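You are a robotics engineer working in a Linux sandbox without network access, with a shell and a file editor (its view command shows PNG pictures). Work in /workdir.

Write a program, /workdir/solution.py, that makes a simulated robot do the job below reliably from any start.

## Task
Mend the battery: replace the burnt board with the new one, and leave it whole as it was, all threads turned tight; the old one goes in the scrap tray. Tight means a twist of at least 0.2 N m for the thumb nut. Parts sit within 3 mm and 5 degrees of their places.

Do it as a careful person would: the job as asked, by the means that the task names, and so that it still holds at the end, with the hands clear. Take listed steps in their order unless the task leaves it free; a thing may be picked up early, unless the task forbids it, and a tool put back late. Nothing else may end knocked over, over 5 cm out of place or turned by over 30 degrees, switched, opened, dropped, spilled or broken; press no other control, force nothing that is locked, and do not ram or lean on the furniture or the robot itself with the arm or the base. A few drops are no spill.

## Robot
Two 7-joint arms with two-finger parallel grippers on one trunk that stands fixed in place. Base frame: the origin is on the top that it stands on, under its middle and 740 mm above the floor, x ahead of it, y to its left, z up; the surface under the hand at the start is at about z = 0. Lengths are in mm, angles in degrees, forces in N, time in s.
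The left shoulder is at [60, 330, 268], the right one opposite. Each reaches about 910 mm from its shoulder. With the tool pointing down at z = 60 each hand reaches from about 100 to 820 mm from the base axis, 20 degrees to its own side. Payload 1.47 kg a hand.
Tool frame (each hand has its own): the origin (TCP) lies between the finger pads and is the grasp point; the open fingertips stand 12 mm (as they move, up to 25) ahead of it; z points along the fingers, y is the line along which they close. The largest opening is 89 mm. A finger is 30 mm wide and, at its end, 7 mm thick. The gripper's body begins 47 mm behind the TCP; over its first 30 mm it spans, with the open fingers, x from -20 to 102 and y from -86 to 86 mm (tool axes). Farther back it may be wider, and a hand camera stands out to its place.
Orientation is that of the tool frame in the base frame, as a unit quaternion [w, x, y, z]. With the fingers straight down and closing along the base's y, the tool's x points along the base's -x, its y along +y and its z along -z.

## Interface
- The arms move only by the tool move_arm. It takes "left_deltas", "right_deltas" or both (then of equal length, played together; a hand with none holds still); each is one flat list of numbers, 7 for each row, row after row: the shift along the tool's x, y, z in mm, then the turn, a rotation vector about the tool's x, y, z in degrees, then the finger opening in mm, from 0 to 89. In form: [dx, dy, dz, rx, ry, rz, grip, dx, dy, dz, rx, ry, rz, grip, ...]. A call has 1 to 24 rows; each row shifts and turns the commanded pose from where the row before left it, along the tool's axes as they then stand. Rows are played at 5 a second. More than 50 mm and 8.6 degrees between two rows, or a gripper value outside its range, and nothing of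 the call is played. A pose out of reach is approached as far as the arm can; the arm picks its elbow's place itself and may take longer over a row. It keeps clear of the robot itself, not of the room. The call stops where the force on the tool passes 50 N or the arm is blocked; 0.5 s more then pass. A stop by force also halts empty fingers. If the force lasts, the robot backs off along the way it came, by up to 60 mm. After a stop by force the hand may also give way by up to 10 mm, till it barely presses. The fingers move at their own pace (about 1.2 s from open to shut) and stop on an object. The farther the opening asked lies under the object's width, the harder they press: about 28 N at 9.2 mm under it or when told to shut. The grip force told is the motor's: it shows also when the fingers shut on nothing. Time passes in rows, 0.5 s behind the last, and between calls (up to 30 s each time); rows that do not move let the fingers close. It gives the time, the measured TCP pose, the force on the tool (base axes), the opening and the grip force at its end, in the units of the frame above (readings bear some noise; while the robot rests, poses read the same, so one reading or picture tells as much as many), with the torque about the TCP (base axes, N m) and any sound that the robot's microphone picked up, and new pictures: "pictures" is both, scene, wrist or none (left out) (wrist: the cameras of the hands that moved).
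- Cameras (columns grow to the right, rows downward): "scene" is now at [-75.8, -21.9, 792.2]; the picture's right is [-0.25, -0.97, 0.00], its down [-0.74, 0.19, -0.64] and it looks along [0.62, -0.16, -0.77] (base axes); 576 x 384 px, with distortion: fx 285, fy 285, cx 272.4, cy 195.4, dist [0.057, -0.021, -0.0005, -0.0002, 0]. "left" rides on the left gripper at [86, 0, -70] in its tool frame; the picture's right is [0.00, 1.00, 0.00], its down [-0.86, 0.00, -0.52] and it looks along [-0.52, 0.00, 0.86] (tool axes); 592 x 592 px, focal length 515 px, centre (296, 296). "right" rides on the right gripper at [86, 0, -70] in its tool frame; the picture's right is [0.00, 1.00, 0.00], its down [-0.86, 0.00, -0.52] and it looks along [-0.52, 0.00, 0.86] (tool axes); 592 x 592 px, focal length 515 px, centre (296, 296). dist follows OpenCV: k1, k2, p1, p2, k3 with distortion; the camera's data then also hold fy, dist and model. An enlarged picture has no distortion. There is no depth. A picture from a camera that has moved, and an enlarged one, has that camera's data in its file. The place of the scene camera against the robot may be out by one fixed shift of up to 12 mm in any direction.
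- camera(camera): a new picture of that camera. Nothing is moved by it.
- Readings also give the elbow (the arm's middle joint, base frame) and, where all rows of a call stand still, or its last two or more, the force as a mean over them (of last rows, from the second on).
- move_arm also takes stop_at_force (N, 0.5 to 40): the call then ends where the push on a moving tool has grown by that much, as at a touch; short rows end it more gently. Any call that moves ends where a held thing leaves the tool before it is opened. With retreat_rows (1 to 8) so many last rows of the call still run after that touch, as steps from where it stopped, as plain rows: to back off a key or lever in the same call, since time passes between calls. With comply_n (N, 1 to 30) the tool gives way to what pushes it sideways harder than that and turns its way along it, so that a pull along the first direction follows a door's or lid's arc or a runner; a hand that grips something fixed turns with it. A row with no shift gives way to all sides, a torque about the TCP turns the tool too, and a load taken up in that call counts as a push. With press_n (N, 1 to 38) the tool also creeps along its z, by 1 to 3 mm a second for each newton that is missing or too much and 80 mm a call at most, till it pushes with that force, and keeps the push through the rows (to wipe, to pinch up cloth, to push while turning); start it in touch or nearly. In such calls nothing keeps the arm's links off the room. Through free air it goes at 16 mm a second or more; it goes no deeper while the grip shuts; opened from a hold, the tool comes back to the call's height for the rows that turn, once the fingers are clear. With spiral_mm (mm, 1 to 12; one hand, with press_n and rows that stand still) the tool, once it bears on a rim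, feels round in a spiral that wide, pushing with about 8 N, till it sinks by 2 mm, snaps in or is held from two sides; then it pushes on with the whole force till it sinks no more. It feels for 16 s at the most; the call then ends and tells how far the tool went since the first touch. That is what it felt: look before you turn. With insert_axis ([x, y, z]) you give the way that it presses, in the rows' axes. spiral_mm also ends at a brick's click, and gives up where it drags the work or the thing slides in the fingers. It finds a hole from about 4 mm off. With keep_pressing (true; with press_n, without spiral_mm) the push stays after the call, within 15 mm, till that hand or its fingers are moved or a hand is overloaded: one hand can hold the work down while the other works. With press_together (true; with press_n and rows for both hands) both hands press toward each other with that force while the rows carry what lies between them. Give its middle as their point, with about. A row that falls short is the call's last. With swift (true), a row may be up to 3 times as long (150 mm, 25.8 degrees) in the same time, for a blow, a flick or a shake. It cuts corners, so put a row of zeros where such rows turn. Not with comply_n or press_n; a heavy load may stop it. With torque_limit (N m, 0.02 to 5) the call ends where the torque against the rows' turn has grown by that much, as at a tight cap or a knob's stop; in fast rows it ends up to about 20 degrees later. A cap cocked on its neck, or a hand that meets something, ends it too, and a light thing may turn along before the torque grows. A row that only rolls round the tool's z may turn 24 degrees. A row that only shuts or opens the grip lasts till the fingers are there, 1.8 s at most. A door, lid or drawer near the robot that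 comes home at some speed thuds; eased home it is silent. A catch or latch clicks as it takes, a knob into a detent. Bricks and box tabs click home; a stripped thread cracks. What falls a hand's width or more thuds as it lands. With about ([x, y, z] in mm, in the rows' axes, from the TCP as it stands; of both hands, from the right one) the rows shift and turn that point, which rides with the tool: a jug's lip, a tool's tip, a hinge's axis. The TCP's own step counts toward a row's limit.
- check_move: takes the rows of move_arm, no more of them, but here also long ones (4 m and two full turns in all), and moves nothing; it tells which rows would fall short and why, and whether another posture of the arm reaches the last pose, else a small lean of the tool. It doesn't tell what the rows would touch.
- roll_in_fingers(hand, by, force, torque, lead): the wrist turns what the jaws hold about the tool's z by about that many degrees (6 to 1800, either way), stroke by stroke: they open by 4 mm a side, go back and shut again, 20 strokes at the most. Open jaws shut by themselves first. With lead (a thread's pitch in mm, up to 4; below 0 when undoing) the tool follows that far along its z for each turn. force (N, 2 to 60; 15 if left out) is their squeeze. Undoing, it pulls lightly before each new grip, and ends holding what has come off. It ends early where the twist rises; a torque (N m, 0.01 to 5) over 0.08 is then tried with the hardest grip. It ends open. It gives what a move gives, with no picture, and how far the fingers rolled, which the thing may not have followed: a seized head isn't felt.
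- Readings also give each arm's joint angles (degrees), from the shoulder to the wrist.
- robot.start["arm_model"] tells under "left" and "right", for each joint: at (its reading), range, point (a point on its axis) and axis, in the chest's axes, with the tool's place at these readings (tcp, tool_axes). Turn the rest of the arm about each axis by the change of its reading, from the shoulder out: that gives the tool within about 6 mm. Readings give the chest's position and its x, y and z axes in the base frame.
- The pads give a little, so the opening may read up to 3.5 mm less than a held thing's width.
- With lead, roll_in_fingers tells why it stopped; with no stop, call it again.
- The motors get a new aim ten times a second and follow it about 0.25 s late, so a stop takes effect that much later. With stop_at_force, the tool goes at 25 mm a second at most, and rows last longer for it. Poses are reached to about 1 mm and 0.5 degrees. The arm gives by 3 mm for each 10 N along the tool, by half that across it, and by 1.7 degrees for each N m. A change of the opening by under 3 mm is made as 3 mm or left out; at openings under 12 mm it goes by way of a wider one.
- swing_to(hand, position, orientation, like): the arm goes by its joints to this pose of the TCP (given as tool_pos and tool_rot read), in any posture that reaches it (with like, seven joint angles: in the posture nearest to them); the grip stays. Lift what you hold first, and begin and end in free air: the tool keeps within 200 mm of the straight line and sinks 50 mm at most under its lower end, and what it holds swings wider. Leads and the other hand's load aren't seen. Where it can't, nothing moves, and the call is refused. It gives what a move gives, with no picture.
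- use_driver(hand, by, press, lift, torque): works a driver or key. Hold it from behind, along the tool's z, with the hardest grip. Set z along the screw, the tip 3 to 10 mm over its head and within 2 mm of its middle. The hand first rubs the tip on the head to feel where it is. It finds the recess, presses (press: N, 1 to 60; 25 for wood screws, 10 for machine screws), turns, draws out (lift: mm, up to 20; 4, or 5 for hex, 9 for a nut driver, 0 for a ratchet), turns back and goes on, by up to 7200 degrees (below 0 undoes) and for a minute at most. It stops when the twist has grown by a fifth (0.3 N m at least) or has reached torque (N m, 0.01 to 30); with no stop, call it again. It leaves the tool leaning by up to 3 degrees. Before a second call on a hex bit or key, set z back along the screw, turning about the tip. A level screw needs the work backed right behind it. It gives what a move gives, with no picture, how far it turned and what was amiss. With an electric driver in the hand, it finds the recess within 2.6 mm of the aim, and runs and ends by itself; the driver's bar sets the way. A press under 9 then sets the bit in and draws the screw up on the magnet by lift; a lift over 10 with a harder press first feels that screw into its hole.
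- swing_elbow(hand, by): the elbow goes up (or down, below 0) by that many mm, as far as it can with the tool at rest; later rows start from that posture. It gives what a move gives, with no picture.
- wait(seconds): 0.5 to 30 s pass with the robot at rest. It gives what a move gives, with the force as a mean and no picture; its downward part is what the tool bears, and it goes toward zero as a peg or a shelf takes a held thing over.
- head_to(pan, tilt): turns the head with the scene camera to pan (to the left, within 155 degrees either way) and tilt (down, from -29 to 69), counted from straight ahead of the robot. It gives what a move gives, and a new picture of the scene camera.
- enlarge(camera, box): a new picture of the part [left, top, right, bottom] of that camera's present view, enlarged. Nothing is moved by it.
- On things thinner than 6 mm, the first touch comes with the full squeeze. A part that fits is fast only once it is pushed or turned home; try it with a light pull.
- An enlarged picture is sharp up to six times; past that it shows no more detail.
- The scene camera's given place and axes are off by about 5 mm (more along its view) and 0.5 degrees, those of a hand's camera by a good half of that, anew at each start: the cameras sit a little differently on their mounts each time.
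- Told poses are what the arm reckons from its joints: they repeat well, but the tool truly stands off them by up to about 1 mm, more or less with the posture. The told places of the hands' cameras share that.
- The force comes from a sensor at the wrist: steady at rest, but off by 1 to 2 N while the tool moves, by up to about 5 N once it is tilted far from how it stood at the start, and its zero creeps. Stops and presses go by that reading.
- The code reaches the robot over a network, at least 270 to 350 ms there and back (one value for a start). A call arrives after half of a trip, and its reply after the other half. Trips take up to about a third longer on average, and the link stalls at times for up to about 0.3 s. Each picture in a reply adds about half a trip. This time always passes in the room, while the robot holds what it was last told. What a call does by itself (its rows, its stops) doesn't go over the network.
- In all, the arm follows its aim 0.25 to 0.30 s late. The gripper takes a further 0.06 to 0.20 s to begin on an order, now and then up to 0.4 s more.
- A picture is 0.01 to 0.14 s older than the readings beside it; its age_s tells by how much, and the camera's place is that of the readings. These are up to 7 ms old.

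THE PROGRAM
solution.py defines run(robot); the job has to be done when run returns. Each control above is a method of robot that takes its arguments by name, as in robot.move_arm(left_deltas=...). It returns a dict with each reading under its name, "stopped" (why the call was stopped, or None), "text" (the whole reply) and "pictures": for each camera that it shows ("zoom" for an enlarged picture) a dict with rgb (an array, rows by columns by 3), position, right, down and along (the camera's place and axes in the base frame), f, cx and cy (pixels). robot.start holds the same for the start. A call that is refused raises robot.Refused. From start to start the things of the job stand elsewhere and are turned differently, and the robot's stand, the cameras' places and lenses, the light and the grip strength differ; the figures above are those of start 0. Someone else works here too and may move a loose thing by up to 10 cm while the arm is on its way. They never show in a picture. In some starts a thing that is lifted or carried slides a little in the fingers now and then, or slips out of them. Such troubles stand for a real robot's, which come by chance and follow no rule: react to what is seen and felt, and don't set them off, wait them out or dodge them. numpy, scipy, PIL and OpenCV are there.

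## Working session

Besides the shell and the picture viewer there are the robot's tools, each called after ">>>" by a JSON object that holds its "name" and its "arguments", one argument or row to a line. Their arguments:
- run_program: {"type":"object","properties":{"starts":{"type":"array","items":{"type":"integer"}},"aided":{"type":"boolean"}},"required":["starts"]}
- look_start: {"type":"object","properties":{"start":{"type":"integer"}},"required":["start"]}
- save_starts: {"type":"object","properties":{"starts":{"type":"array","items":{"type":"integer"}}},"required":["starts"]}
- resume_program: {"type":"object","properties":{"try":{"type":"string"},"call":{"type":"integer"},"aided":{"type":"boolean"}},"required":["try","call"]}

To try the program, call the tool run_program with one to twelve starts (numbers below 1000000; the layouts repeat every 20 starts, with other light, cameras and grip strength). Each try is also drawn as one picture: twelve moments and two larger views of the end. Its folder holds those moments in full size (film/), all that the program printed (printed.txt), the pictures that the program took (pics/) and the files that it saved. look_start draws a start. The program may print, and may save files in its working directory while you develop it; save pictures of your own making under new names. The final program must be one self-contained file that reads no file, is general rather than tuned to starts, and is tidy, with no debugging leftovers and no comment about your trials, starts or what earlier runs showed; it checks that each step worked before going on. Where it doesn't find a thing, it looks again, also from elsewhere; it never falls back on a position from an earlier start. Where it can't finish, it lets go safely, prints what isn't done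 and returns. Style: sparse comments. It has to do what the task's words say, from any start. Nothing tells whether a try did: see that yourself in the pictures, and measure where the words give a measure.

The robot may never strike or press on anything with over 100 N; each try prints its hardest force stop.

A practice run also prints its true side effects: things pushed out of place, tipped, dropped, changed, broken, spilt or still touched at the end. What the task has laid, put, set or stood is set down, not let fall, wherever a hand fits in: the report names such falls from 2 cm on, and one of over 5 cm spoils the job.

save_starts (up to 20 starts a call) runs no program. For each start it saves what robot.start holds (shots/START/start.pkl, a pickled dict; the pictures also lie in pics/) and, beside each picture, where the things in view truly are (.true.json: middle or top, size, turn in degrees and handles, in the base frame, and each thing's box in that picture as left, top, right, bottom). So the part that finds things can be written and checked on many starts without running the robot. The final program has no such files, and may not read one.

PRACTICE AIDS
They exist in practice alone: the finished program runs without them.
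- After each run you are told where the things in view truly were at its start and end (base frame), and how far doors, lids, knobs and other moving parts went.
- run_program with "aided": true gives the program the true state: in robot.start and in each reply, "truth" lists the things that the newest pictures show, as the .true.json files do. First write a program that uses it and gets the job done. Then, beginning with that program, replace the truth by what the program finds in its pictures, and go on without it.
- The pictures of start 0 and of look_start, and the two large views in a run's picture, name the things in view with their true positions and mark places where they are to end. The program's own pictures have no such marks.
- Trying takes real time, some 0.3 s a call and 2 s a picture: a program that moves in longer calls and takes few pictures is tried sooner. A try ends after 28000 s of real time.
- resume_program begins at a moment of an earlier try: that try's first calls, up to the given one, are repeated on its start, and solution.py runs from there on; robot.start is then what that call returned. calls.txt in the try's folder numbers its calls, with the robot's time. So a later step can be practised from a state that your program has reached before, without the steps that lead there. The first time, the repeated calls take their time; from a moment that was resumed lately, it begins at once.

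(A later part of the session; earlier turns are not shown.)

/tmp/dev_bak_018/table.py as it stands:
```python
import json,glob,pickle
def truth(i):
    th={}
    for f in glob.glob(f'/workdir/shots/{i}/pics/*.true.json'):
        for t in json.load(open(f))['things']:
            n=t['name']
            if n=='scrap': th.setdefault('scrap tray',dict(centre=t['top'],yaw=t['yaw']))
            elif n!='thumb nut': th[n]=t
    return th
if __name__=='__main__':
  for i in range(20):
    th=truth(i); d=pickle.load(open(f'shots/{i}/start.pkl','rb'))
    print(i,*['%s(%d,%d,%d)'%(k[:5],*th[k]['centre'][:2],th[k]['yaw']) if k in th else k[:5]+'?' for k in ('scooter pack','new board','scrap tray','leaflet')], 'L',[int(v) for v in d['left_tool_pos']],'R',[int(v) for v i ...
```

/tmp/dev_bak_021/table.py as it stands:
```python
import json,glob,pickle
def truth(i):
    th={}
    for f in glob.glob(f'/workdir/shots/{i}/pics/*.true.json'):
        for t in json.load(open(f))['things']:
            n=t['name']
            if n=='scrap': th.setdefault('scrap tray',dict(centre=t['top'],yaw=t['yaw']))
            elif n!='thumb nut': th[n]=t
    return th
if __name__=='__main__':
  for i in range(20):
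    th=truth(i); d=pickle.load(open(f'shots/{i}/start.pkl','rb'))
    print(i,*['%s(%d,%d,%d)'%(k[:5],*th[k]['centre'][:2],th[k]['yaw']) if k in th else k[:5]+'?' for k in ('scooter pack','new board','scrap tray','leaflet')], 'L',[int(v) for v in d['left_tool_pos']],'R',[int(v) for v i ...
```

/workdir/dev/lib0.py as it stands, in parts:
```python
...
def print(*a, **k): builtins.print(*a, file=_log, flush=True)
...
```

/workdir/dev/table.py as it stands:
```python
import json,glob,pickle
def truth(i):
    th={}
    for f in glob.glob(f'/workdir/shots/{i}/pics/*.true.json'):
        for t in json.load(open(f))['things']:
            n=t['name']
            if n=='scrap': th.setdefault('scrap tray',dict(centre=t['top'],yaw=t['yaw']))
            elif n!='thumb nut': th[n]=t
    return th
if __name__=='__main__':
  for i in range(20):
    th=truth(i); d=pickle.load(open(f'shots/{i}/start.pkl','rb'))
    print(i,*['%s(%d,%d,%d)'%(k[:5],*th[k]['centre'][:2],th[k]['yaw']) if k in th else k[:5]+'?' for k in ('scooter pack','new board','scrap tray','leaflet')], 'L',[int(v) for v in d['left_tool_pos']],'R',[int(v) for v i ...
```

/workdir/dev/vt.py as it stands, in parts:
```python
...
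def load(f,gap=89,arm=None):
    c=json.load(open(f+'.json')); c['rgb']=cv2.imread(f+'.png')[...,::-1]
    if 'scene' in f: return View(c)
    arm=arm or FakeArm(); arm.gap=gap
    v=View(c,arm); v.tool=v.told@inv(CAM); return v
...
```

```bash
cd /workdir/dev; cat g_job.py
```

```text
# ---------------------------------------------------------------- the job

NUT_GRIP_Z = HATCH_TOP + 2.5 + TIP
NUT_WIDTH, NUT_OPEN, NUT_SHUT = NUT_GRIPS[0].width, NUT_GRIPS[0].opening, 13.0
THREAD_START = 78.0  # height of a nut that has sunk onto its stud
PITCH = 1.0
FEWEST_TURNS = 4.5  # a nut that stops sooner is jammed
TIGHT = 0.22
TRAY_ROOM = (69, 44)
ELBOW_ROOM = 250.0  # an arm that stands nearer to the bench's frame is only tucked away


class Job(Handler):
    def __init__(self, robot):
        super().__init__(robot)
        self.seat = flat(BAY_X, 0, BOARD_SEAT, 0)
        self.lid = flat(BAY_X, 0, PACK_TOP, 0)
        self.rolls = {}

    def steps(self):
        bench = self.bench
        nuts = list(zip(bench.nuts, STUDS_X))
        return [
            ("find the things", self.survey),
            ("measure the pack", self.measure_pack),
            *[("take off a thumb nut", partial(self.remove_nut, *nut)) for nut in nuts],
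            ("take off the hatch", partial(self.carry, bench.hatch)),
            ("put the burnt board in the scrap tray", partial(self.carry, bench.old, self.scrap_goals())),
            ("fit the new board", partial(self.carry, bench.new, [Goal(0, bench.pack, self.seat)])),
            ("fit the hatch", partial(self.carry, bench.hatch, [Goal(0, bench.pack, self.lid)])),
            *[("screw a thumb nut on tight", partial(self.fit_nut, *nut)) for nut in nuts],
            ("check the closed pack", self.inspect),
        ]

    def scrap_goals(self):
        goals = []
        for x, y, yaw in itertools.product((0, -15, 15), (0, -10, 10), range(0, 360, 10)):
            place = flat(x, y, TRAY_FLOOR, yaw)
            spare = (TRAY_ROOM - abs(apply(place, self.bench.old.hull)[:, :2])).min()
            if spare >= 0:
                goals.append(Goal((18 - spare) / 10, self.bench.tray, place))
        return goals

    def survey(self):
        bench, start = self.bench, self.robot.start["pictures"]
        views = [View(start[arm.side], arm) for arm in self.arms] + [View(start["scene"]), self.overview((380, 0))]
        self.search_bench([bench.pack], views)
        self.workers = [arm for arm in self.arms if bench.to_back(arm.shoulder) > ELBOW_ROOM] or self.arms
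        log("   back", bench.back, [arm.side for arm in self.workers])  # dbg
        for arm in self.arms:
            if arm not in self.workers:
                arm.tuck()
                views.append(self.overview((450, 100 * arm.sign)))
        self.search_bench([bench.leaflet, bench.tray, bench.new], views)
        self.lay_out_pack()

    def search_bench(self, things, views):
        """Place the things roughly, and add views from elsewhere as long as one is missing."""
        for arm, least in ((None, 0.65), (self.workers[0], 0.6), (self.workers[-1], 0.4)):
            if arm:
                views += self.look_round(arm) + [self.overview((380, 150 * arm.sign))]
            things = [thing for thing in things if not self.spot(thing, views, least)]
            if self.bench.pack.pose is not None:
                self.bench.map(views)
            if not things:
                return
        raise Missing(things[0])

    def lay_out_pack(self):
        bench = self.bench
        bench.hatch.pose, bench.old.pose = bench.pack.pose @ self.lid, bench.pack.pose @ self.seat
        for nut, x in zip(bench.nuts, STUDS_X):
            nut.pose = bench.pack.pose @ flat(x, 0, HATCH_TOP, 0)

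    def measure_pack(self):
        arms = sorted(self.workers, key=lambda arm: -sum(self.stud_strain(arm, x) for x in STUDS_X))
        fitters = [arm for arm in arms if self.calibrate(arm)]
        if not fitters:
            raise Trouble("the pack can't be measured")
        for thing in self.bench.things:
            thing.fitters = fitters

    def calibrate(self, arm):
        """Find the pack's pose and the hand camera's true mounting from views all round."""
        pack, views = self.bench.pack, []
        self.use(arm)
        arm.opening = WIDE
        side = np.sign(arm.present_roll() or 1)
        for x, z, roll in ((10, 240, 110), (-50, 180, 105), (110, 180, 35), (-30, 180, -35), (90, 180, -105),
                           (30, 220, -70), (30, 220, 0), (30, 220, 70)):
            if len(views) < 5 and self.travel(arm, arm.posed(apply(pack.pose, (x, 0, z)), roll * side)):
                views.append(arm.look())
        if len(views) < 4:
            return False
        T, _ = search(CLOSED_PACK, views[:1], pack.pose[:2, 3], 60, 0.0, 2.5)
        T, _ = fit(CLOSED_PACK, views[:1], T, (8, 8, 4, 1, 1, 3), (16, 10, 6))
        T, agree = fit(CLOSED_PACK, views, flat(*T[:2, 3], 0, yaw_of(T)), (8, 8, 0.3, 0.05, 0.05, 3),
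                       (30, 20, 12, 7, 4, 3), (4, 4, 4, 0.7, 0.7, 0.7))
        log("   calibrated", arm.side, show(T), "%.2f" % agree, arm.mount[:3, 3], turn_of(arm.mount))  # dbg
        if agree < 0.6:
            arm.mount = np.eye(4)
            return False
        self.adopt_pack(arm, T)
        self.lay_out_pack()
        self.bench.map(views)
        return True

    # ---- thumb nuts

    def over_stud(self, arm, x, z, roll):
        return arm.posed(apply(self.bench.pack.pose, (x, 0, z)), roll)

    def stud_strain(self, arm, x):
        return min(20, self.bench.strain(arm, self.over_stud(arm, x, NUT_GRIP_Z, 0)))

    def choose_stroke(self, nut, x):
        """Go above a stud with the arm that suits it, and choose the widest stroke that its wrist can make."""
        for arm in sorted(nut.fitters, key=lambda arm: self.stud_strain(arm, x) + CHANGE_COST * (arm is not self.active)):
            self.use(arm)
            arm.opening = AJAR
            for low, rows in ((-120, 10), (-150, 10), (-90, 10), (-95, 8), (-145, 6), (0, 6), (-70, 6)):
                rolls = low + ROLL_STEP * np.arange(rows + 1)
                stroke = [self.over_stud(arm, x, NUT_GRIP_Z, roll) for roll in rolls[::-1]]
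                if (min(self.bench.room(apply(T, hand(AJAR))) for T in stroke) > 15
                        and self.travel(arm, raised(stroke[0], HOVER), stroke)):
                    nut.fitters, self.rolls[x] = [arm], rolls
                    return arm, rolls
        raise Trouble("there is no room to turn a thumb nut")

    def unscrew(self, nut, x):
        arm, rolls = self.choose_stroke(nut, x)
        self.check_pack(arm.look(), PACK._replace(rims=PACK.rims + shifted(NUT.rims, (x, 0, HATCH_TOP))))
        arm.opening = NUT_OPEN
        arm.follow([self.over_stud(arm, x, NUT_GRIP_Z + 22, rolls[-1])])
        if arm.feel(raised(arm.aim, -22), 4, 8):
            raise Missing(nut)
        lead, zero, z = PITCH * np.ptp(rolls) / 360, arm.force[2], NUT_GRIP_Z
        for stroke in range(int(14 * PITCH / lead)):
            poses = [self.over_stud(arm, x, z, roll) for roll in rolls]
            back = poses[:1] + poses if stroke else []
            openings = [arm.opening] + [NUT_OPEN] * len(poses) if stroke else []
            openings += [NUT_SHUT if stroke > 1 else 0.0] * (len(poses) + 1)
            stopped = arm.play(back + poses[::-1] + [raised(poses[0], 2.6)], openings)
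            if stopped or abs(arm.gap - NUT_WIDTH) > 2.5:
                arm.fingers(NUT_OPEN)
                raise Missing(nut)
            z = min(z + lead, NUT_GRIP_Z + 6.5)
            if arm.force[2] - zero > -2.5 and not arm.feel(raised(arm.aim, 8), 2, 5):
                arm.held, arm.grip = nut, NUT_GRIPS[0]
                arm.follow([raised(arm.aim, 40)])
                return
        raise Trouble("a thumb nut doesn't come off")

    def remove_nut(self, nut, x):
        for _ in range(4):
            try:
                self.unscrew(nut, x)
                break
            except Missing:
                self.find(nut)
                if not self.on_stud(nut, x):
                    break
        else:
            raise Trouble("a thumb nut can't be turned")
        self.carry(nut)

    def on_stud(self, nut, x):
        return not nut.fallen and norm((apply(inv(self.bench.pack.pose), nut.pose[:3, 3]) - x * X)[:2]) < 4

    def fit_nut(self, nut, x):
        goals = [Goal(0, self.bench.pack, flat(x, 0, THREAD_START, yaw)) for yaw in range(0, 360, 30)]
        for _ in range(4):
            self.carry(nut, goals, partial(self.start_thread, x))
            arm = self.active
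            try:
                seated = self.screw_down(arm, x) > FEWEST_TURNS
                if seated:
                    self.tighten(arm, x)
                arm.fingers(NUT_OPEN)
                arm.follow([raised(arm.aim, HOVER)])
                nut.pose = self.bench.pack.pose @ flat(x, 0, HATCH_TOP, 0)
                if seated:
                    return
                self.unscrew(nut, x)
            except Missing:
                self.find(nut)
        raise Trouble("a thumb nut doesn't go down its thread")

    def start_thread(self, x, arm, _):
        """Set the held nut on its stud and turn it until the thread holds it."""
        nut, pack, rolls = arm.held, self.bench.pack, self.rolls[x]
        yaw = yaw_of(self.over_stud(arm, x, NUT_GRIP_Z, rolls[0])) - yaw_of(arm.grip.pose) - yaw_of(pack.pose)
        goal = self.bring_over(arm, [Goal(0, pack, flat(x, 0, THREAD_START, yaw))])
        if goal is None:
            return False
        for count, shift in enumerate(NUDGES[:1] + NUDGES):
            place = goal.pose @ pose(apply(flat(0, 0, 0, yaw_of(arm.grip.pose)), shift))
            arm.follow([raised(place @ arm.grip.pose, 9)])
            if count < 2 or count % 3 == 0:
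                self.check_grip(arm, arm.look())
            arm.settle(raised(place @ arm.grip.pose, 7))
            zero = arm.force[2]
            arm.feel(raised(arm.aim, -9), 1.0)
            log("   nut", shift, "height %.2f" % nut.pose[2, 3])  # dbg
            if nut.pose[2, 3] < (THREAD_START + STUD_TOP) / 2 and self.first_turn(arm, x, zero):
                return True
        arm.follow([raised(arm.aim, 50)])
        return False

    def first_turn(self, arm, x, zero):
        """One stroke from the start of the thread, undone again unless a light pull shows that it holds."""
        place = raised(arm.aim, -0.8) @ inv(arm.grip.pose)
        turns, first = np.arange(0, np.ptp(self.rolls[x]), 8.2), arm.present_roll()
        helix = [place @ flat(0, 0, -PITCH * turn / 360, -turn) @ arm.grip.pose for turn in turns]
        if not arm.play(helix, torque_limit=0.15):
            arm.play([raised(helix[-1], 3.4)] * 3)
            holds = arm.force[2] - zero < -2.5
            arm.play(helix[-1:])
            if holds:
                return True
        arm.play(helix[:np.searchsorted(turns, arm.present_roll() - first) + 1][::-1])
        return False

    def screw_down(self, arm, x):
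        """Turn the nut that has just taken the thread until it stops. Returns how many turns it made in all."""
        nut, rolls = arm.held, self.rolls[x]
        turns, stops = np.ptp(rolls) / 360, 0
        arm.held = None
        arm.fingers(NUT_OPEN)
        arm.follow([self.over_stud(arm, x, NUT_GRIP_Z + 4.5, rolls[-1])])
        while turns < 10 and stops < (1 if turns > FEWEST_TURNS else 3):
            z = NUT_GRIP_Z + max(0, 5.2 - PITCH * turns)
            back = [self.over_stud(arm, x, z, roll) for roll in np.linspace(arm.present_roll(), rolls[0], len(rolls))]
            arm.play(back + back[-1:], [NUT_OPEN] * len(back) + [NUT_SHUT])
            if abs(arm.gap - NUT_WIDTH) > 2.5:
                arm.fingers(NUT_OPEN)
                raise Missing(nut)
            stopped = arm.play([self.over_stud(arm, x, z, roll) for roll in rolls[1:]], torque_limit=0.15)
            stops = stops + 1 if stopped else 0
            turns += (arm.present_roll() - rolls[0]) / 360
        log("   turns %.2f" % turns)  # dbg
        return turns

    def tighten(self, arm, x):
        """Turn on in small steps with the hardest grip until the wrist feels the twist that is asked."""
        rolls = self.rolls[x]
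        for attempt in range(6):
            arm.fingers(NUT_OPEN)
            first = np.clip(arm.present_roll() - 20, rolls[0], rolls[-1] - 60)
            arm.follow([self.over_stud(arm, x, NUT_GRIP_Z, first)])
            zero, twists = arm.twist, []
            arm.fingers(0.0)
            for roll in first + np.arange(4, 60, 4):
                arm.play([self.over_stud(arm, x, NUT_GRIP_Z, roll)])
                twists.append(arm.twist - zero)
            log("   twists", np.array(twists))  # dbg
            if max(twists) >= TIGHT + 0.02 * max(0, 2 - attempt):
                return
        raise Trouble("a thumb nut doesn't get tight")

    def inspect(self):
        arm, pack = self.active, self.bench.pack
        arm.opening = WIDE
        if self.travel(arm, arm.posed(apply(pack.pose, (BAY_X, 0, 240)), np.clip(arm.present_roll(), -110, 110))):
            view = arm.look()
            _, agree = fit(CLOSED_PACK, [view], pack.pose, LEVEL)
            log("   closed", "%.2f" % agree)  # dbg
            nuts = zip(self.bench.nuts, STUDS_X)
            if agree < 0.5 or not all(self.sight(nut, view) and self.on_stud(nut, x) for nut, x in nuts):
                raise Trouble("the pack doesn't look whole")

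    def withdraw(self):
        """Set down whatever is held and take the hands clear."""
        for arm in self.workers:
            with contextlib.suppress(Trouble, self.robot.Refused):
                if arm.held:
                    self.put(arm, self.bench.spots(arm.held))
            with contextlib.suppress(Trouble, self.robot.Refused):
                if arm.held:
                    arm.feel(at_height(arm.aim, 20), 3)
                    self.let_go(arm)
            with contextlib.suppress(Trouble, self.robot.Refused):
                if not arm.held and arm.aim[2, 3] < 250:
                    arm.fingers(min(arm.gap + 7, WIDE))
                    arm.follow([at_height(arm.aim, 250)])


def run(robot):
    robot = Spy(robot)  # dbg
    job = Job(robot)
    steps = job.steps()
    for done, (name, step) in enumerate(steps):
        log("==", name)  # dbg
        try:
            step()
        except Exception as trouble:
            log(traceback.format_exc())  # dbg
            print(f"Stopped: {trouble}. Not done: " + "; ".join(name for name, _ in steps[done:]) + ".")
            break
    else:
        print("The new board is in, the pack is closed with both nuts tight, and the burnt board is in the tray.")
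    job.withdraw()
```

```bash
cd /workdir/dev; sed -n 56,95p f_handle.py; cat odd.sh brief.sh; cat spy.py; ls ../runs | tail -12
```

```text
                return
        raise Trouble(f"the {arm.side} arm can't be taken out of the way")

    # ---- looking

    def overview(self, point):
        x, y = point[:2]
        reply = self.robot.head_to(pan=float(np.degrees(np.arctan2(y, x + 90))),
                                   tilt=float(min(68, np.degrees(np.arctan2(780, np.hypot(x + 90, y))))))
        return View(reply["pictures"]["scene"])

    def look_round(self, arm):
        """Pictures to all sides from above where the hand is."""
        arm.follow([at_height(arm.aim, max(arm.aim[2, 3], 370))])
        p, views = arm.aim[:3, 3], []
        for roll in np.array((135, 45, -45, -135)) * np.sign(arm.present_roll() or 1):
            stations = arm.sweep(arm.aim, arm.present_roll(), arm.posed(p, roll), 0)
            if arm.can_follow(stations):
                arm.follow(stations)
                views.append(self.past_load(arm, arm.look()))
        return views

    def past_load(self, arm, view):
        return view.behind(apply(arm.held.pose, arm.held.hull)) if arm.held else view

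    def sightings(self, thing, view, radius, levels):
        """What may be the thing near its last place in a hand camera's view, as (quality, pose, lie)."""
        bench, found, places = self.bench, [], []
        view = bench.unmistakable(thing, view)
        clear = view.under(apply(bench.pack.pose, PACK_ROOF), apply(bench.pack.pose, BAY_MOUTH))

        def measure(lie, start, play, doubt):
            T, agree = fit(lie.shape, [clear], start, play, (16, 10, 6, 4, 3))
            log("   sight", thing.name, [l is lie for l in thing.lies].index(True), show(start), show(T), "%.2f %.2f" % (agree, likeness(lie.shape, [view], T)))  # dbg
            if apply(T, thing.hull)[:, 2].min() > -3:
                found.append((agree - doubt - 1.5 * max(0, 0.55 - likeness(lie.shape, [view], T)), T, lie))

        for z in levels:
            rough, like = search(thing.lies[0].shape, [view], thing.pose[:2, 3], radius, z, max(2.5, radius / 60),
                                 partial(bench.has_level, z))
#!/bin/bash
# odd.sh run-prefix... : only the unusual lines
for r in "$@"; do for d in /workdir/runs/$r*; do echo "=== $(basename $d) $(tail -1 $d/calls.txt)"; /workdir/dev/brief.sh $(basename $d)/ 2>/dev/null | awk '
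/ check [LR] /{c++; next}
/ way /{next}
/ seen /{ for(i=1;i<=NF;i++) if ($i ~ /^[01]\.[0-9][0-9]$/) { if ($i < 0.8 || $NF != 0) print; break }; next}
/ pack \(/{ if ($NF < 0.7 && $NF > 0) print; next}
/ in hand /{ n=split($0,a,"]"); split(a[3],b," "); if (b[1] < 0.8 || b[2] > 1) print; next}
/ put .*height/{ if ($NF > 1.5 || $NF < -1.5) print; next}
/ nut \[/{ if ($NF > 79 || $0 !~ /\[0\. 0\. 0\.\]/) print; next}
/ spot /{ for(i=1;i<=NF;i++) if ($i ~ /^-?[01]\.[0-9][0-9]$/) { if ($i < 0.65) print; break }; next}
/ == | back | twists| strokes 10| seated| calibrated/{next}
{print} END{print "failed checks:", c+0}' | cut -c1-200; done; done
#!/bin/bash
# brief.sh run [from-step-regex] : decisions, failed checks and unexpected stops, each with the last call number
awk '/^#/{n=$1} /^#[0-9]+ check . ok/{next} /^#[0-9]+ check/{print substr($0,1,170); next} /^#/{ if ($0 ~ /stopped|REFUSED|heard|sound|left the/ && $0 !~ /TOUCH|torque_limit/) print substr($0,1,330); next} /^      T/{next} /^   sight/{next} /^    ~|^  File|^Traceback|^$/{next} {print n, substr($0,1,200)}' $(ls -d /workdir/runs/${1%/}$([[ $1 == */ ]] || echo "*") | head -1)/log.txt | tr -s ' ' | sed -n "/${2:-.}/,\$p"


_log = open("log.txt", "w")
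np.set_printoptions(precision=2, suppress=True, linewidth=250)
def log(*a): _log.write(" ".join(str(x) for x in a) + "\n"); _log.flush()
import traceback
def show(T): return "(%.1f %.1f %.1f|%.1f %.1f)" % (*T[:3, 3], yaw_of(T), tilt_of(T))
class Spy:
    def __init__(s, robot):
        s._r = robot; s.start = robot.start; s.Refused = robot.Refused; s.n = 0; s.truth = robot.start.get("truth", []); s.last = None
    def __getattr__(s, name):
        def call(**k):
            s.n += 1
            try: r = getattr(s._r, name)(**k)
            except s.Refused as e: log("#%d %s REFUSED %s" % (s.n, name, str(e)[:200])); raise
            s.truth = r.get("truth", s.truth)
            side = "left" if ("left_deltas" in k or k.get("hand") == "left" or k.get("camera") == "left") else "right"
            opts = {a: b for a, b in k.items() if "deltas" not in a and a != "hand"}
            extra = " / ".join(l for l in r["text"].split("\n") if not l.startswith(("left_", "right_", "chest", "head pan", "clock", "left joints", "right joints", "stops so far")))
            extra = extra.replace("; the commanded pose now lies on the row's line, as far along as the tool got", "").replace("the force on the tool changed by as much as was asked", "TOUCH")
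            t = ""
            if side + "_tool_pos" in r and name != "camera":
                w, x, y, z = r[side + "_tool_rot"]; R = Rotation.from_quat([x, y, z, w]).as_matrix()
                d = k.get(side + "_deltas", [])
                t = "t%.0f n%d g%s p%s yaw%.1f tilt%.1f q%s F%s Mz%.2f gap%.1f/%.0f" % (r["clock"], len(d) // 7, d[-1] if d else "", r[side + "_tool_pos"], np.degrees(np.arctan2(R[1, 0], R[0, 0])), tilt_of(R), [int(v) for v in r[side + "_joint angles"]], r[side + "_force"], r[side + "_moment"][2], r[side + "_finger_gap"], r[side + "_grip_force"])
            if name == "check_move": log("#%d check %s %s" % (s.n, side[0].upper(), "ok" if "fall short" not in r["text"] else extra[:330])); return r
            log("#%d %s %s %s %s %s" % (s.n, name[:5], side[0].upper(), opts or "", t.replace(", ", ","), extra[:260]))
            cur = {str((x["name"][:7], x["centre"], x["yaw"], x["tilt"])).replace(" ", "").replace(".0", "").replace("'", "") for x in s.truth if "centre" in x}
            if s.last is not None and cur - s.last: log("      T", *sorted(cur - s.last))
            s.last = cur if s.last is None else cur | {c for c in s.last if c[:8] not in {d[:8] for d in cur}}
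            return r
        return call
023_start110
023_start126
023_start146
023_start166
024_start100
024_start102
024_start104
024_start106
024_start107
024_start111
024_start112
024_start118
```

```bash
cd /workdir; dev/odd.sh 024 2>&1 | cut -c1-220 | head -150
```

```text
=== 024_start100 306 694.0 s move_arm
#79 in hand thumb nut [-0.67 -0.02 7.73] [ 0.09 0.13 -0. ] 0.99 3 (620.4 -159.5 68.0|-90.0 0.1)
#84 put thumb nut [0. 0. 0.] height 6.13
#125 in hand burnt board [-0.34 0.22 1.35] [-0.18 1.73 -0.07] 0.82 6 (830.6 -120.6 62.8|22.7 1.7)
#130 put burnt board [0. 0. 0.] height 1.56
#169 in hand hatch [-0.24 0.37 0.15] [ 0.17 -0.04 -0. ] 0.78 6 (570.4 -38.4 137.6|-0.0 0.2)
#169 pack (540.7 -38.3 0.0|0.1 0.0) 0.05
#218 turns 6.01
#251 in hand thumb nut [ 1.89 -0.77 -0.3 ] [-0.43 -0.98 -0. ] 0.76 6 (640.1 -37.0 148.6|-123.5 0.9)
#282 turns 6.01
#304 closed 0.96
failed checks: 0
=== 024_start102 339 729.0 s move_arm
#57 in hand thumb nut [-0.21 -0.14 -0.44] [-0.18 0.49 0. ] 0.78 6 (379.4 80.5 71.1|0.3 0.6)
#151 MISSING new board
#191 seen new board 0.70 (258.6 -72.0 50.0|-90.0 0.0) 0
#205 in hand hatch [-0.82 0.68 -0.25] [-0.28 0.23 0.01] 0.72 6 (259.2 -71.3 137.9|-90.0 0.1)
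#256 turns 6.00
#315 turns 6.01
#337 closed 0.95
#337 seen thumb nut 0.67 (256.5 -0.5 79.9|0.0 1.1) 0
failed checks: 16
=== 024_start104 340 774.0 s move_arm
#90 put thumb nut [0. 0. 0.] height 1.56
#107 move_ R t288 n18 g0.0 p[274.6,132.2,152.7] yaw140.6 tilt0.4 q[40,13,26,114,-7,53,-70] F[-0.4,0.2,-0.5] Mz0.01 gap0.0/22 stopped in row 9 (right hand): the held thing left the tool; the commanded 
#107 MISSING hatch
#180 seen new board 0.69 (257.7 -20.8 50.0|-90.4 0.0) 0
#252 turns 6.01
#316 turns 6.01
#338 closed 0.92
failed checks: 0
=== 024_start106 294 664.9 s move_arm
#90 in hand hatch [ 0.04 -0.48 0.54] [ 0.06 -0.12 0.08] 0.77 6 (640.2 239.4 70.4|149.9 0.3)
#152 in hand hatch [0.6 0.15 0.42] [-0.1 0.03 -0.02] 0.75 6 (530.4 39.3 138.4|179.9 0.0)
#206 turns 6.02
#270 turns 6.03
#292 closed 0.90
failed checks: 0
=== 024_start107 186 386.3 s move_arm
#1 spot scrap tray 0.35 (228.0 -360.0 0.0|91.7 0.0)
#15 spot scrap tray 0.37 (228.0 -360.0 0.0|91.7 0.0)
#83 move_ R t195 n15 g13.0 p[360.3,120.1,130.5] yaw89.8 tilt0.0 q[-67,-40,112,105,42,63,-61] F[-0.1,0.4,-0.4] Mz0.01 gap12.4/0 heard: thud / stopped in row 13 (right hand): the held thing left the too
#83 MISSING thumb nut
#90 seen thumb nut 0.90 (342.6 131.6 0.1|0.0 0.0) 1
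#96 seen thumb nut 0.86 (342.3 133.3 0.1|0.0 0.0) 1
#119 seen thumb nut 0.89 (337.2 104.4 0.0|90.6 0.0) 2
#122 seen thumb nut 0.74 (337.5 104.3 -0.2|92.3 0.0) 2
#132 move_ L t294 n16 g13.2 p[106.6,-133.4,150.5] yaw-141.8 tilt0.3 q[61,5,23,124,-2,50,-55] F[-0.2,-0.1,0.1] Mz0.01 gap12.8/0 heard: thud / stopped in row 12 (left hand): the held thing left the tool
#132 MISSING thumb nut
#136 seen thumb nut 0.94 (127.5 -124.3 -0.0|-122.4 0.0) 2
#139 seen thumb nut 0.89 (127.9 -123.5 0.1|-122.3 0.0) 2
#159 seen thumb nut 0.94 (98.1 -119.3 -0.0|-150.5 0.0) 2
#162 seen thumb nut 0.80 (98.3 -118.7 0.1|-149.9 0.0) 2
#184 step()
#184 self.carry(nut)
#184 raise Trouble(f"no hand can bring the {thing.name} to its place")
#184 <run_path>.Trouble: no hand can bring the thumb nut to its place
failed checks: 4
=== 024_start111 132 211.5 s move_arm
#1 spot new board 0.44 (714.7 377.0 0.0|89.1 0.0)
#77 step()
#77 self.unscrew(nut, x)
#77 arm.follow([raised(arm.aim, 40)])
#77 raise Bump(f"the {self.side} arm was stopped ({stopped})")
#77 <run_path>.Bump: the right arm was stopped (it fell short)
failed checks: 55
=== 024_start112 371 808.9 s move_arm
#1 spot scrap tray 0.44 (212.0 -312.0 0.0|68.8 0.0)
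#15 spot scrap tray 0.45 (212.0 -312.0 0.0|68.8 0.0)
#29 spot scrap tray 0.47 (212.0 -312.0 0.0|68.8 0.0)
#86 in hand thumb nut [-0.97 -0.03 -1.93] [0.06 0.18 0. ] 0.82 6 (378.4 79.8 70.2|0.1 0.2)
#205 seen new board 0.71 (258.3 -70.3 50.0|-89.6 0.0) 0
#215 MISSING hatch
#233 pack (259.1 -40.3 0.0|-89.7 0.0) 0.10
#287 turns 6.02
#347 turns 6.00
#369 closed 0.95
failed checks: 12
=== 024_start118 372 787.0 s move_arm
#1 spot new board 0.41 (697.3 186.3 0.0|95.5 0.0)
#72 in hand thumb nut [-0.81 0.82 3.33] [ 0.05 1.66 -0. ] 0.61 6 (278.0 -80.0 70.2|0.2 1.5)
#77 put thumb nut [0. 0. 0.] height 1.82
#261 turns 6.27
#348 turns 6.02
#370 closed 0.91
failed checks: 40
```

```bash
cd /workdir; dev/brief.sh 024_start111/ | grep -v "check [LR]" | cut -c1-250 | head -60; echo; grep -n "" runs/024_start111/log.txt | sed -n 1,400p | grep -v " check [LR] \|sight\|  T " | cut -c1-260 | sed -n 10,75p
```

```text
 == find the things
#1 spot pack 0.68 (266.7 260.7 0.0|-95.3 0.0)
#1 back 511.92650046404947 ['left', 'right']
#1 spot leaflet 0.97 (516.0 280.0 0.0|-91.3 0.0)
#1 spot scrap tray 0.96 (172.0 -8.0 0.0|61.1 0.0)
#1 spot new board 0.44 (714.7 377.0 0.0|89.1 0.0)
#15 spot new board 0.94 (168.7 463.7 0.0|-35.3 0.0)
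#15 == measure the pack
#32 calibrated left (259.8 259.9 0.1|-90.0 0.1) 0.94 [-1.6 3.09 -3.71] [-0.17 0.1 0.11]
#57 calibrated right (259.4 259.2 -0.0|-89.7 0.2) 0.96 [-2.73 -0.91 -1.59] [ 0.06 0.47 -0.43]
#57 == take off a thumb nut
#60 pack (259.9 259.8 0.1|-89.8 0.1) 0.96
#77 step()
#77 self.unscrew(nut, x)
#77 arm.follow([raised(arm.aim, 40)])
#77 raise Bump(f"the {self.side} arm was stopped ({stopped})")
#77 <run_path>.Bump: the right arm was stopped (it fell short)

11:#5 move_ L {'pictures': 'wrist'} t11 n1 g89.0 p[325.7,502.5,376.3] yaw168.2 tilt0.2 q[-44,-30,8,120,4,89,130] F[0.0,0.1,-0.2] Mz0.00 gap88.9/0 
13:#7 move_ L  t15 n13 g89.0 p[325.7,502.3,376.7] yaw77.9 tilt0.0 q[-24,-30,-5,120,-3,89,48] F[0.0,0.1,0.0] Mz-0.01 gap88.9/0 
14:#8 move_ L {'pictures': 'wrist'} t16 n1 g89.0 p[325.8,502.3,376.6] yaw78.0 tilt0.0 q[-24,-30,-5,120,-3,89,48] F[0.1,0.0,-0.2] Mz-0.01 gap88.9/0 
17:#10 move_ L  t20 n13 g89.0 p[325.5,502.4,376.0] yaw-12.1 tilt0.2 q[-3,-33,-19,120,-10,91,-33] F[0.0,0.1,-0.1] Mz0.00 gap88.9/0 
18:#11 move_ L {'pictures': 'wrist'} t22 n1 g89.0 p[325.6,502.3,375.9] yaw-11.9 tilt0.2 q[-3,-33,-19,120,-10,91,-32] F[-0.2,0.2,0.0] Mz0.00 gap88.9/0 
20:#13 move_ L  t26 n13 g89.0 p[325.8,502.2,376.7] yaw-102.1 tilt0.2 q[19,-39,-33,119,-20,95,-111] F[-0.2,0.1,0.0] Mz0.00 gap88.9/0 
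21:#14 move_ L {'pictures': 'wrist'} t27 n1 g89.0 p[325.8,502.1,376.6] yaw-102.0 tilt0.2 q[19,-39,-33,119,-20,95,-111] F[-0.3,0.0,0.0] Mz0.00 gap88.9/0 
22:#15 head_ R {'pan': 17.700427788667195, 'tilt': 57.686339714287506} t28 n0 g p[318.5,33.7,368.0] yaw179.9 tilt0.2 q[48,-5,5,100,0,85,-125] F[-0.1,0.1,0.0] Mz0.00 gap88.9/0 
23:   spot new board 0.94 (168.7 463.7 0.0|-35.3 0.0)
24:== measure the pack
26:#17 move_ R  t41 n21 g89.0 p[219.9,-521.4,577.8] yaw75.0 tilt0.4 q[9,-28,-27,74,-16,129,-101] F[0.1,0.1,-0.2] Mz0.02 gap88.9/0 
28:#19 move_ L  t45 n11 g89.0 p[265.2,250.7,240.1] yaw-131.0 tilt0.3 q[33,-54,-9,155,-7,78,-101] F[-0.1,0.1,0.3] Mz0.00 gap88.9/0 
29:#20 move_ L {'pictures': 'wrist'} t46 n1 g89.0 p[265.3,250.9,240.2] yaw-131.0 tilt0.3 q[33,-54,-9,155,-7,78,-101] F[-0.3,0.2,0.2] Mz0.00 gap88.9/0 
31:#22 move_ L  t48 n5 g89.0 p[270.2,310.4,179.8] yaw-110.4 tilt0.2 q[21,-57,-14,166,-12,70,-92] F[-0.3,0.0,0.2] Mz0.01 gap88.9/0 
32:#23 move_ L {'pictures': 'wrist'} t49 n1 g89.0 p[270.3,310.2,180.0] yaw-110.4 tilt0.0 q[21,-57,-14,166,-12,70,-93] F[-0.3,0.0,0.2] Mz0.00 gap88.9/0 
34:#25 move_ L  t52 n7 g89.0 p[256.0,151.1,180.0] yaw-77.3 tilt0.4 q[29,-40,12,158,9,61,-43] F[-0.4,0.1,0.3] Mz0.00 gap88.9/0 
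35:#26 move_ L {'pictures': 'wrist'} t53 n1 g89.0 p[255.8,151.1,180.3] yaw-77.3 tilt0.3 q[29,-40,12,158,9,61,-43] F[-0.3,0.2,0.3] Mz0.00 gap88.9/0 
37:#28 move_ L  t58 n16 g89.0 p[268.7,291.1,180.5] yaw24.4 tilt0.3 q[-5,-56,14,165,13,70,22] F[-0.3,0.1,0.1] Mz0.00 gap88.9/0 
38:#29 move_ L {'pictures': 'wrist'} t59 n1 g89.0 p[268.8,290.9,180.5] yaw24.2 tilt0.3 q[-5,-56,14,165,13,70,22] F[-0.3,0.1,0.1] Mz0.00 gap88.9/0 
40:#31 move_ L  t62 n7 g89.0 p[257.4,170.6,180.4] yaw66.5 tilt0.2 q[-6,-55,40,158,34,73,74] F[-0.3,0.3,0.1] Mz-0.01 gap88.9/0 
41:#32 move_ L {'pictures': 'wrist'} t63 n1 g89.0 p[257.4,170.8,180.2] yaw66.4 tilt0.0 q[-6,-55,40,158,34,72,74] F[-0.1,0.3,0.3] Mz0.00 gap88.9/0 
42:   calibrated left (259.8 259.9 0.1|-90.0 0.1) 0.94 [-1.6   3.09 -3.71] [-0.17  0.1   0.11]
44:#34 move_ L  t69 n17 g89.0 p[220.4,521.2,578.6] yaw154.8 tilt0.2 q[-50,-20,0,74,0,126,104] F[-0.2,0.1,0.2] Mz0.00 gap88.9/0 
53:#43 move_ R  t78 n24 g89.0 p[259.6,149.8,179.4] yaw102.3 tilt0.1 q[39,13,29,110,-7,58,-29] F[-0.3,0.2,-0.3] Mz0.02 gap88.9/0 
54:#44 move_ R  t80 n1 g89.0 p[259.7,149.8,179.4] yaw102.3 tilt0.1 q[39,13,29,110,-7,58,-29] F[-0.3,0.2,-0.2] Mz0.02 gap88.9/0 
55:#45 move_ R {'pictures': 'wrist'} t81 n1 g89.0 p[259.6,149.8,179.4] yaw102.3 tilt0.1 q[39,13,29,110,-7,58,-29] F[-0.3,0.3,-0.3] Mz0.02 gap88.9/0 
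57:#47 move_ R  t85 n10 g89.0 p[259.3,289.6,179.2] yaw37.1 tilt0.3 q[61,40,17,68,-12,72,41] F[-0.2,0.5,-0.5] Mz0.01 gap88.9/0 
58:#48 move_ R {'pictures': 'wrist'} t86 n1 g89.0 p[259.4,289.3,179.2] yaw37.2 tilt0.2 q[61,40,17,68,-12,72,41] F[-0.2,0.4,-0.3] Mz0.01 gap88.9/0 
60:#50 move_ R  t90 n13 g89.0 p[259.2,169.9,179.4] yaw-36.8 tilt0.2 q[61,15,7,105,-2,58,106] F[-0.3,0.3,-0.7] Mz0.02 gap88.9/0 
61:#51 move_ R {'pictures': 'wrist'} t91 n1 g89.0 p[259.2,170.1,179.4] yaw-36.7 tilt0.2 q[61,15,7,105,-2,58,106] F[-0.3,0.4,-0.6] Mz0.01 gap88.9/0 
63:#53 move_ R  t94 n7 g89.0 p[259.2,230.1,219.1] yaw0.1 tilt0.2 q[60,25,12,85,-5,69,73] F[-0.2,-0.2,-0.6] Mz0.01 gap88.9/0 
64:#54 move_ R {'pictures': 'wrist'} t95 n1 g89.0 p[259.2,229.8,219.0] yaw0.1 tilt0.2 q[60,25,12,85,-5,69,73] F[-0.3,-0.1,-0.6] Mz0.01 gap88.9/0 
66:#56 move_ R  t98 n10 g89.0 p[259.1,230.2,219.2] yaw70.3 tilt0.4 q[52,26,23,85,-11,70,6] F[0.0,0.3,-0.5] Mz0.01 gap88.9/0 
67:#57 move_ R {'pictures': 'wrist'} t100 n1 g89.0 p[259.2,230.1,219.2] yaw70.2 tilt0.3 q[52,26,23,85,-11,70,7] F[-0.1,0.3,-0.4] Mz0.02 gap88.9/0 
68:   calibrated right (259.4 259.2 -0.0|-89.7 0.2) 0.96 [-2.73 -0.91 -1.59] [ 0.06  0.47 -0.43]
69:== take off a thumb nut
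71:#59 move_ R  t105 n17 g60.0 p[259.0,299.1,168.1] yaw-46.5 tilt0.1 q[70,42,3,66,-2,71,120] F[-0.2,0.4,-0.4] Mz0.03 gap59.8/0 
72:#60 move_ R {'pictures': 'wrist'} t106 n1 g60.0 p[259.0,299.0,168.2] yaw-46.5 tilt0.1 q[70,41,3,66,-2,71,120] F[-0.3,0.3,-0.5] Mz0.03 gap59.8/0 
73:   pack (259.9 259.8 0.1|-89.8 0.1) 0.96
74:#61 move_ R  t108 n3 g36.0 p[259.5,299.5,120.1] yaw-46.5 tilt0.1 q[70,44,3,70,-2,65,120] F[0.0,0.6,0.0] Mz0.01 gap36.0/0 
75:#62 move_ R {'stop_at_force': 8} t110 n6 g36.0 p[259.5,299.8,98.1] yaw-46.5 tilt0.1 q[70,45,3,72,-2,62,120] F[-0.2,0.3,-0.1] Mz0.01 gap36.0/0 
76:#63 move_ R  t114 n12 g0.0 p[260.5,299.6,98.7] yaw-167.5 tilt0.1 q[46,53,43,70,-36,68,-102] F[2.5,-0.2,-3.8] Mz0.00 gap25.2/28 
78:#64 move_ R  t121 n24 g0.0 p[260.3,299.3,99.8] yaw-167.4 tilt0.1 q[46,53,42,70,-35,68,-102] F[-0.2,-2.8,-3.1] Mz0.04 gap25.2/28 
80:#65 move_ R  t128 n24 g13.0 p[260.1,299.2,100.0] yaw-167.5 tilt0.1 q[45,53,43,70,-36,69,-102] F[0.1,-2.5,-3.5] Mz0.02 gap25.2/27 
82:#66 move_ R  t135 n24 g13.0 p[260.3,299.6,101.0] yaw-167.4 tilt0.2 q[46,53,43,70,-36,69,-102] F[0.3,-2.3,-3.5] Mz0.02 gap25.2/28 
84:#67 move_ R  t142 n24 g13.0 p[260.0,299.5,101.8] yaw-167.4 tilt0.3 q[45,53,44,70,-37,69,-102] F[1.0,1.6,-3.1] Mz0.02 gap25.2/28 
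86:#68 move_ R  t149 n24 g13.0 p[260.2,299.5,102.8] yaw-167.6 tilt0.2 q[45,53,43,70,-36,69,-102] F[-0.1,-2.7,-0.9] Mz0.00 gap25.2/27 
88:#69 move_ R {'stop_at_force': 5} t150 n4 g13.0 p[260.2,299.4,102.8] yaw-167.7 tilt0.3 q[45,53,43,70,-36,69,-102] F[0.1,-0.4,-0.9] Mz0.02 gap25.2/28 stopped in row 2 (right hand): TOUCH
90:#70 move_ R  t157 n24 g13.0 p[260.0,299.3,101.8] yaw-167.5 tilt0.1 q[46,53,43,70,-36,69,-102] F[-0.2,-2.4,-0.8] Mz0.02 gap25.2/28 
92:#71 move_ R {'stop_at_force': 5} t158 n4 g13.0 p[260.0,299.2,101.8] yaw-167.6 tilt0.1 q[46,53,43,70,-36,69,-102] F[0.0,0.0,-0.8] Mz0.04 gap25.2/28 stopped in row 2 (right hand): TOUCH
93:#72 move_ R  t166 n24 g13.0 p[260.4,299.6,100.1] yaw-167.4 tilt0.2 q[46,53,43,70,-36,68,-102] F[1.9,-0.9,-4.2] Mz0.04 gap25.2/28 
95:#73 move_ R  t173 n24 g13.0 p[259.5,299.4,101.2] yaw-167.7 tilt0.0 q[46,53,43,70,-36,69,-102] F[0.3,1.9,-3.9] Mz0.00 gap25.2/28 
97:#74 move_ R  t180 n24 g13.0 p[259.9,299.4,104.0] yaw-167.4 tilt0.2 q[46,53,43,70,-35,69,-102] F[0.0,0.2,-0.9] Mz0.01 gap25.5/28 
99:#75 move_ R {'stop_at_force': 5} t181 n4 g13.0 p[260.0,299.8,111.3] yaw-167.5 tilt0.2 q[46,52,43,70,-35,70,-103] F[0.0,0.0,-0.8] Mz-0.01 gap25.5/27 
101:#76 move_ R  t182 n2 g13.0 p[259.2,299.5,131.1] yaw-167.5 tilt0.1 q[46,51,43,68,-34,72,-103] F[0.2,0.3,-0.5] Mz0.02 gap25.5/28 right hand out of reach, approached as far as the arm can: row 1 (row 1: the arm would meet the other arm; short by 20.0 mm and 0
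103:#77 move_ R  t184 n1 g13.0 p[260.4,300.0,116.6] yaw-167.5 tilt0.2 q[46,52,43,69,-35,70,-103] F[-0.1,0.1,-0.8] Mz0.01 gap25.5/28 
105:Traceback (most recent call last):
106:  File "solution.py", line 1594, in run
107:    step()
108:    ~~~~^^
109:  File "solution.py", line 1456, in remove_nut
110:    self.unscrew(nut, x)
111:    ~~~~~~~~~~~~^^^^^^^^
112:  File "solution.py", line 1449, in unscrew
113:    arm.follow([raised(arm.aim, 40)])
114:    ~~~~~~~~~~^^^^^^^^^^^^^^^^^^^^^^^
```

```bash
cd /workdir; python3 dev/table.py; cat dev/elbow.py; python3 - <<'E'
import pickle
s=pickle.load(open('/workdir/shots/0/start.pkl','rb'))
import numpy as np
np.set_printoptions(precision=1,suppress=True)
for side in ('left','right'):
    m=s['arm_model'][side]
    for k in m: print(side,k,np.array(m[k]).tolist())
E
```

```text
0 scoot(540,-40,0) new b(386,-210,16) scrap(873,-109,27) leafl(661,206,-16) L [383, 75, 374] R [340, -193, 338] -141 -138
1 scoot(160,10,-90) new b(249,224,-23) scrap(226,-312,-69) leafl(458,0,-83) L [380, 92, 331] R [381, -260, 337] -143 -139
2 scoot(260,-40,-90) new b(170,247,87) scrap(327,-346,-123) leafl(555,-210,-84) L [317, 40, 376] R [439, -340, 272] -133 -154
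3 scoot(260,-40,-90) new b(197,228,42) scrap(223,-388,-104) leafl(554,-131,-102) L [381, 88, 342] R [461, -312, 270] -140 -155
4 scoot(260,10,-90) new b(43,207,-151) scrap(268,-262,-79) leafl(565,-12,-78) L [450, 106, 279] R [423, -185, 270] -150 -139
5 scoot(540,-40,0) new b(282,-103,54) scrap(875,-126,-29) leafl(679,201,17) L [453, 88, 270] R [352, -170, 368] -149 -138
6 scoot(560,40,180) new b(835,110,108) scrap(250,99,-146) leafl(604,-224,-160) L [460, 297, 290] R [370, -129, 329] -153 -149
7 scoot(260,-90,-90) new b(197,135,133) scrap(214,-356,-96) leafl(509,-139,-82) L [389, -43, 284] R [445, -493, 352] -131 148
8 scoot(260,-40,-90) new b(276,194,-26) scrap(252,-303,-108) leafl(518,-229,-79) L [378, 100, 303] R [332, -206, 369] -141 -137
9 scoot(540,-40,0) new b(242,-164,-152) scrap(806,-163,32) leafl? L [377, 101, 339] R [390, -247, 342] -142 -139
10 scoot(540,-40,0) new b(271,-40,-142) scrap(872,-102,-4) leafl(563,204,14) L [359, 154, 322] R [427, -177, 284] -144 -139
11 scoot(260,260,-90) new b? scrap(164,-11,-116) leafl(512,282,-92) L [407, 517, 312] R [384, 71, 344] 148 -128
12 scoot(260,-40,-90) new b(49,136,-108) scrap(204,-313,-110) leafl(532,-201,-85) L [385, 65, 301] R [255, -679, 300] -140 111
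13 scoot(260,60,-90) new b(241,285,-114) scrap(272,-278,-69) leafl(512,-76,-81) L [359, 153, 370] R [371, -124, 351] -139 -139
14 scoot(260,60,-90) new b(186,286,72) scrap(250,-250,-82) leafl(515,-17,-105) L [349, 177, 342] R [370, -127, 347] -138 -138
15 scoot(260,-40,-90) new b(157,210,-151) scrap(260,-329,-99) leafl(544,-130,-84) L [387, 59, 326] R [388, -250, 311] -140 -138
16 scoot(540,-40,0) new b(467,-246,-161) scrap(832,-117,-21) leafl(682,213,-21) L [373, 119, 359] R [323, -220, 371] -144 -137
17 scoot(260,-140,-90) new b(204,217,25) scrap? leafl(453,-125,-96) L [462, -17, 286] R [421, -482, 278] -137 144
18 scoot(260,160,-90) new b(224,428,-143) scrap(152,-72,-86) leafl(506,106,-91) L [346, 380, 334] R [463, 7, 308] 154 -138
19 scoot(260,60,-90) new b(246,323,-79) scrap(262,-259,-123) leafl(527,44,-94) L [384, 258, 287] R [382, -84, 317] -133 -141
import pickle,re,sys,glob,numpy as np
from scipy.spatial.transform import Rotation as Ro
s=pickle.load(open('/workdir/shots/0/start.pkl','rb'))
def fk(side,q):
    m=s['arm_model'][side]; T=np.eye(4); P=[];A=[]
    for p,a,q0,qq in zip(m['point'],m['axis'],m['at'],q):
        p=np.array(p);a=np.array(a); P.append(T[:3,:3]@p+T[:3,3]+[0,0,268]); A.append(T[:3,:3]@a)
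        R=Ro.from_rotvec(a*np.radians(qq-q0)).as_matrix(); M=np.eye(4); M[:3,:3]=R; M[:3,3]=p-R@p; T=T@M
    return np.array(P),np.array(A)
def desc(side,q):
    P,A=fk(side,q); S,E,W=P[0],P[3],P[4]; d=(W-S)/np.linalg.norm(W-S); left=np.cross([0,0,1],d); left/=np.linalg.norm(left); up=np.cross(d,left)
    return 'E%s W%s bear %.0f stretch %.0f swivel(left+) %.0f'%(E.round().astype(int),W.round().astype(int),np.degrees(np.arctan2(d[1],d[0])),np.linalg.norm(W-S),np.degrees(np.arctan2((E-S)@left,(E-S)@up)))
if __name__=='__main__':
    if sys.argv[1]=='starts':
        for i in map(int,sys.argv[2:]):
            t=pickle.load(open(f'/workdir/shots/{i}/start.pkl','rb'))
            for side in ('left','right'): print(i,side,desc(side,t[side+'_joint angles']))
    else:
        last={}
        for l in open(glob.glob('/workdir/runs/%s*/log.txt'%sys.argv[1])[0]):
            m=re.match(r'#(\d+) move_ (.).* p\[(.*?)\].* q\[(.*?)\]',l)
            if m:
                side='left' if m[2]=='L' else 'right'; p=np.array(eval(m[3]))
                if side not in last or np.linalg.norm(p-last[side])>90: print(m[1],m[2],p.round(),m[4],desc(side,eval(m[4]))); last[side]=p
left at [39.69, -12.27, -1.4, 105.81, -0.18, 86.48, -141.7]
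left range [[-175.0, 175.0], [-116.0, 118.0], [-175.0, 175.0], [-3.0, 181.0], [-175.0, 175.0], [-95.0, 178.0], [-175.0, 175.0]]
left point [[60.0, 330.0, 0.0], [60.0, 330.0, 0.0], [12.1, 369.8, 286.3], [52.4, 338.0, 297.5], [324.5, 123.3, 353.6], [324.5, 123.3, 353.6], [384.0, 76.0, 256.6]]
left axis [[0.0, 0.0, -1.0], [0.6387, 0.7695, 0.0], [0.1635, -0.1357, -0.9772], [0.6201, 0.7845, -0.0052], [-0.7828, 0.6192, 0.0619], [0.6203, 0.7844, -0.002], [0.0017, 0.0013, 1.0]]
left slides [False, False, False, False, False, False, False]
left tcp [383.7, 75.8, 106.8]
left tool_axes [[-1.0, 0.0007, 0.0017], [0.0007, 1.0, -0.0013], [-0.0017, -0.0013, -1.0]]
right at [61.48, -36.87, -24.93, 127.87, -14.67, 86.44, -138.0]
right range [[-175.0, 175.0], [-116.0, 118.0], [-175.0, 175.0], [-3.0, 181.0], [-175.0, 175.0], [-95.0, 178.0], [-175.0, 175.0]]
right point [[60.0, -330.0, 0.0], [60.0, -330.0, 0.0], [-23.9, -484.5, 234.4], [13.7, -461.6, 263.0], [284.3, -244.3, 316.7], [284.3, -244.3, 316.7], [340.8, -193.4, 219.8]]
right axis [[0.0, 0.0, 1.0], [-0.8786, 0.4775, 0.0], [-0.2865, -0.5272, 0.8], [-0.6358, 0.7293, 0.2529], [0.7416, 0.668, -0.0616], [-0.6692, 0.7431, 0.0001], [0.0004, 0.0005, -1.0]]
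right slides [False, False, False, False, False, False, False]
right tcp [340.8, -193.3, 70.0]
right tool_axes [[-1.0, -0.0001, -0.0004], [-0.0001, 1.0, 0.0005], [0.0004, 0.0005, -1.0]]
```

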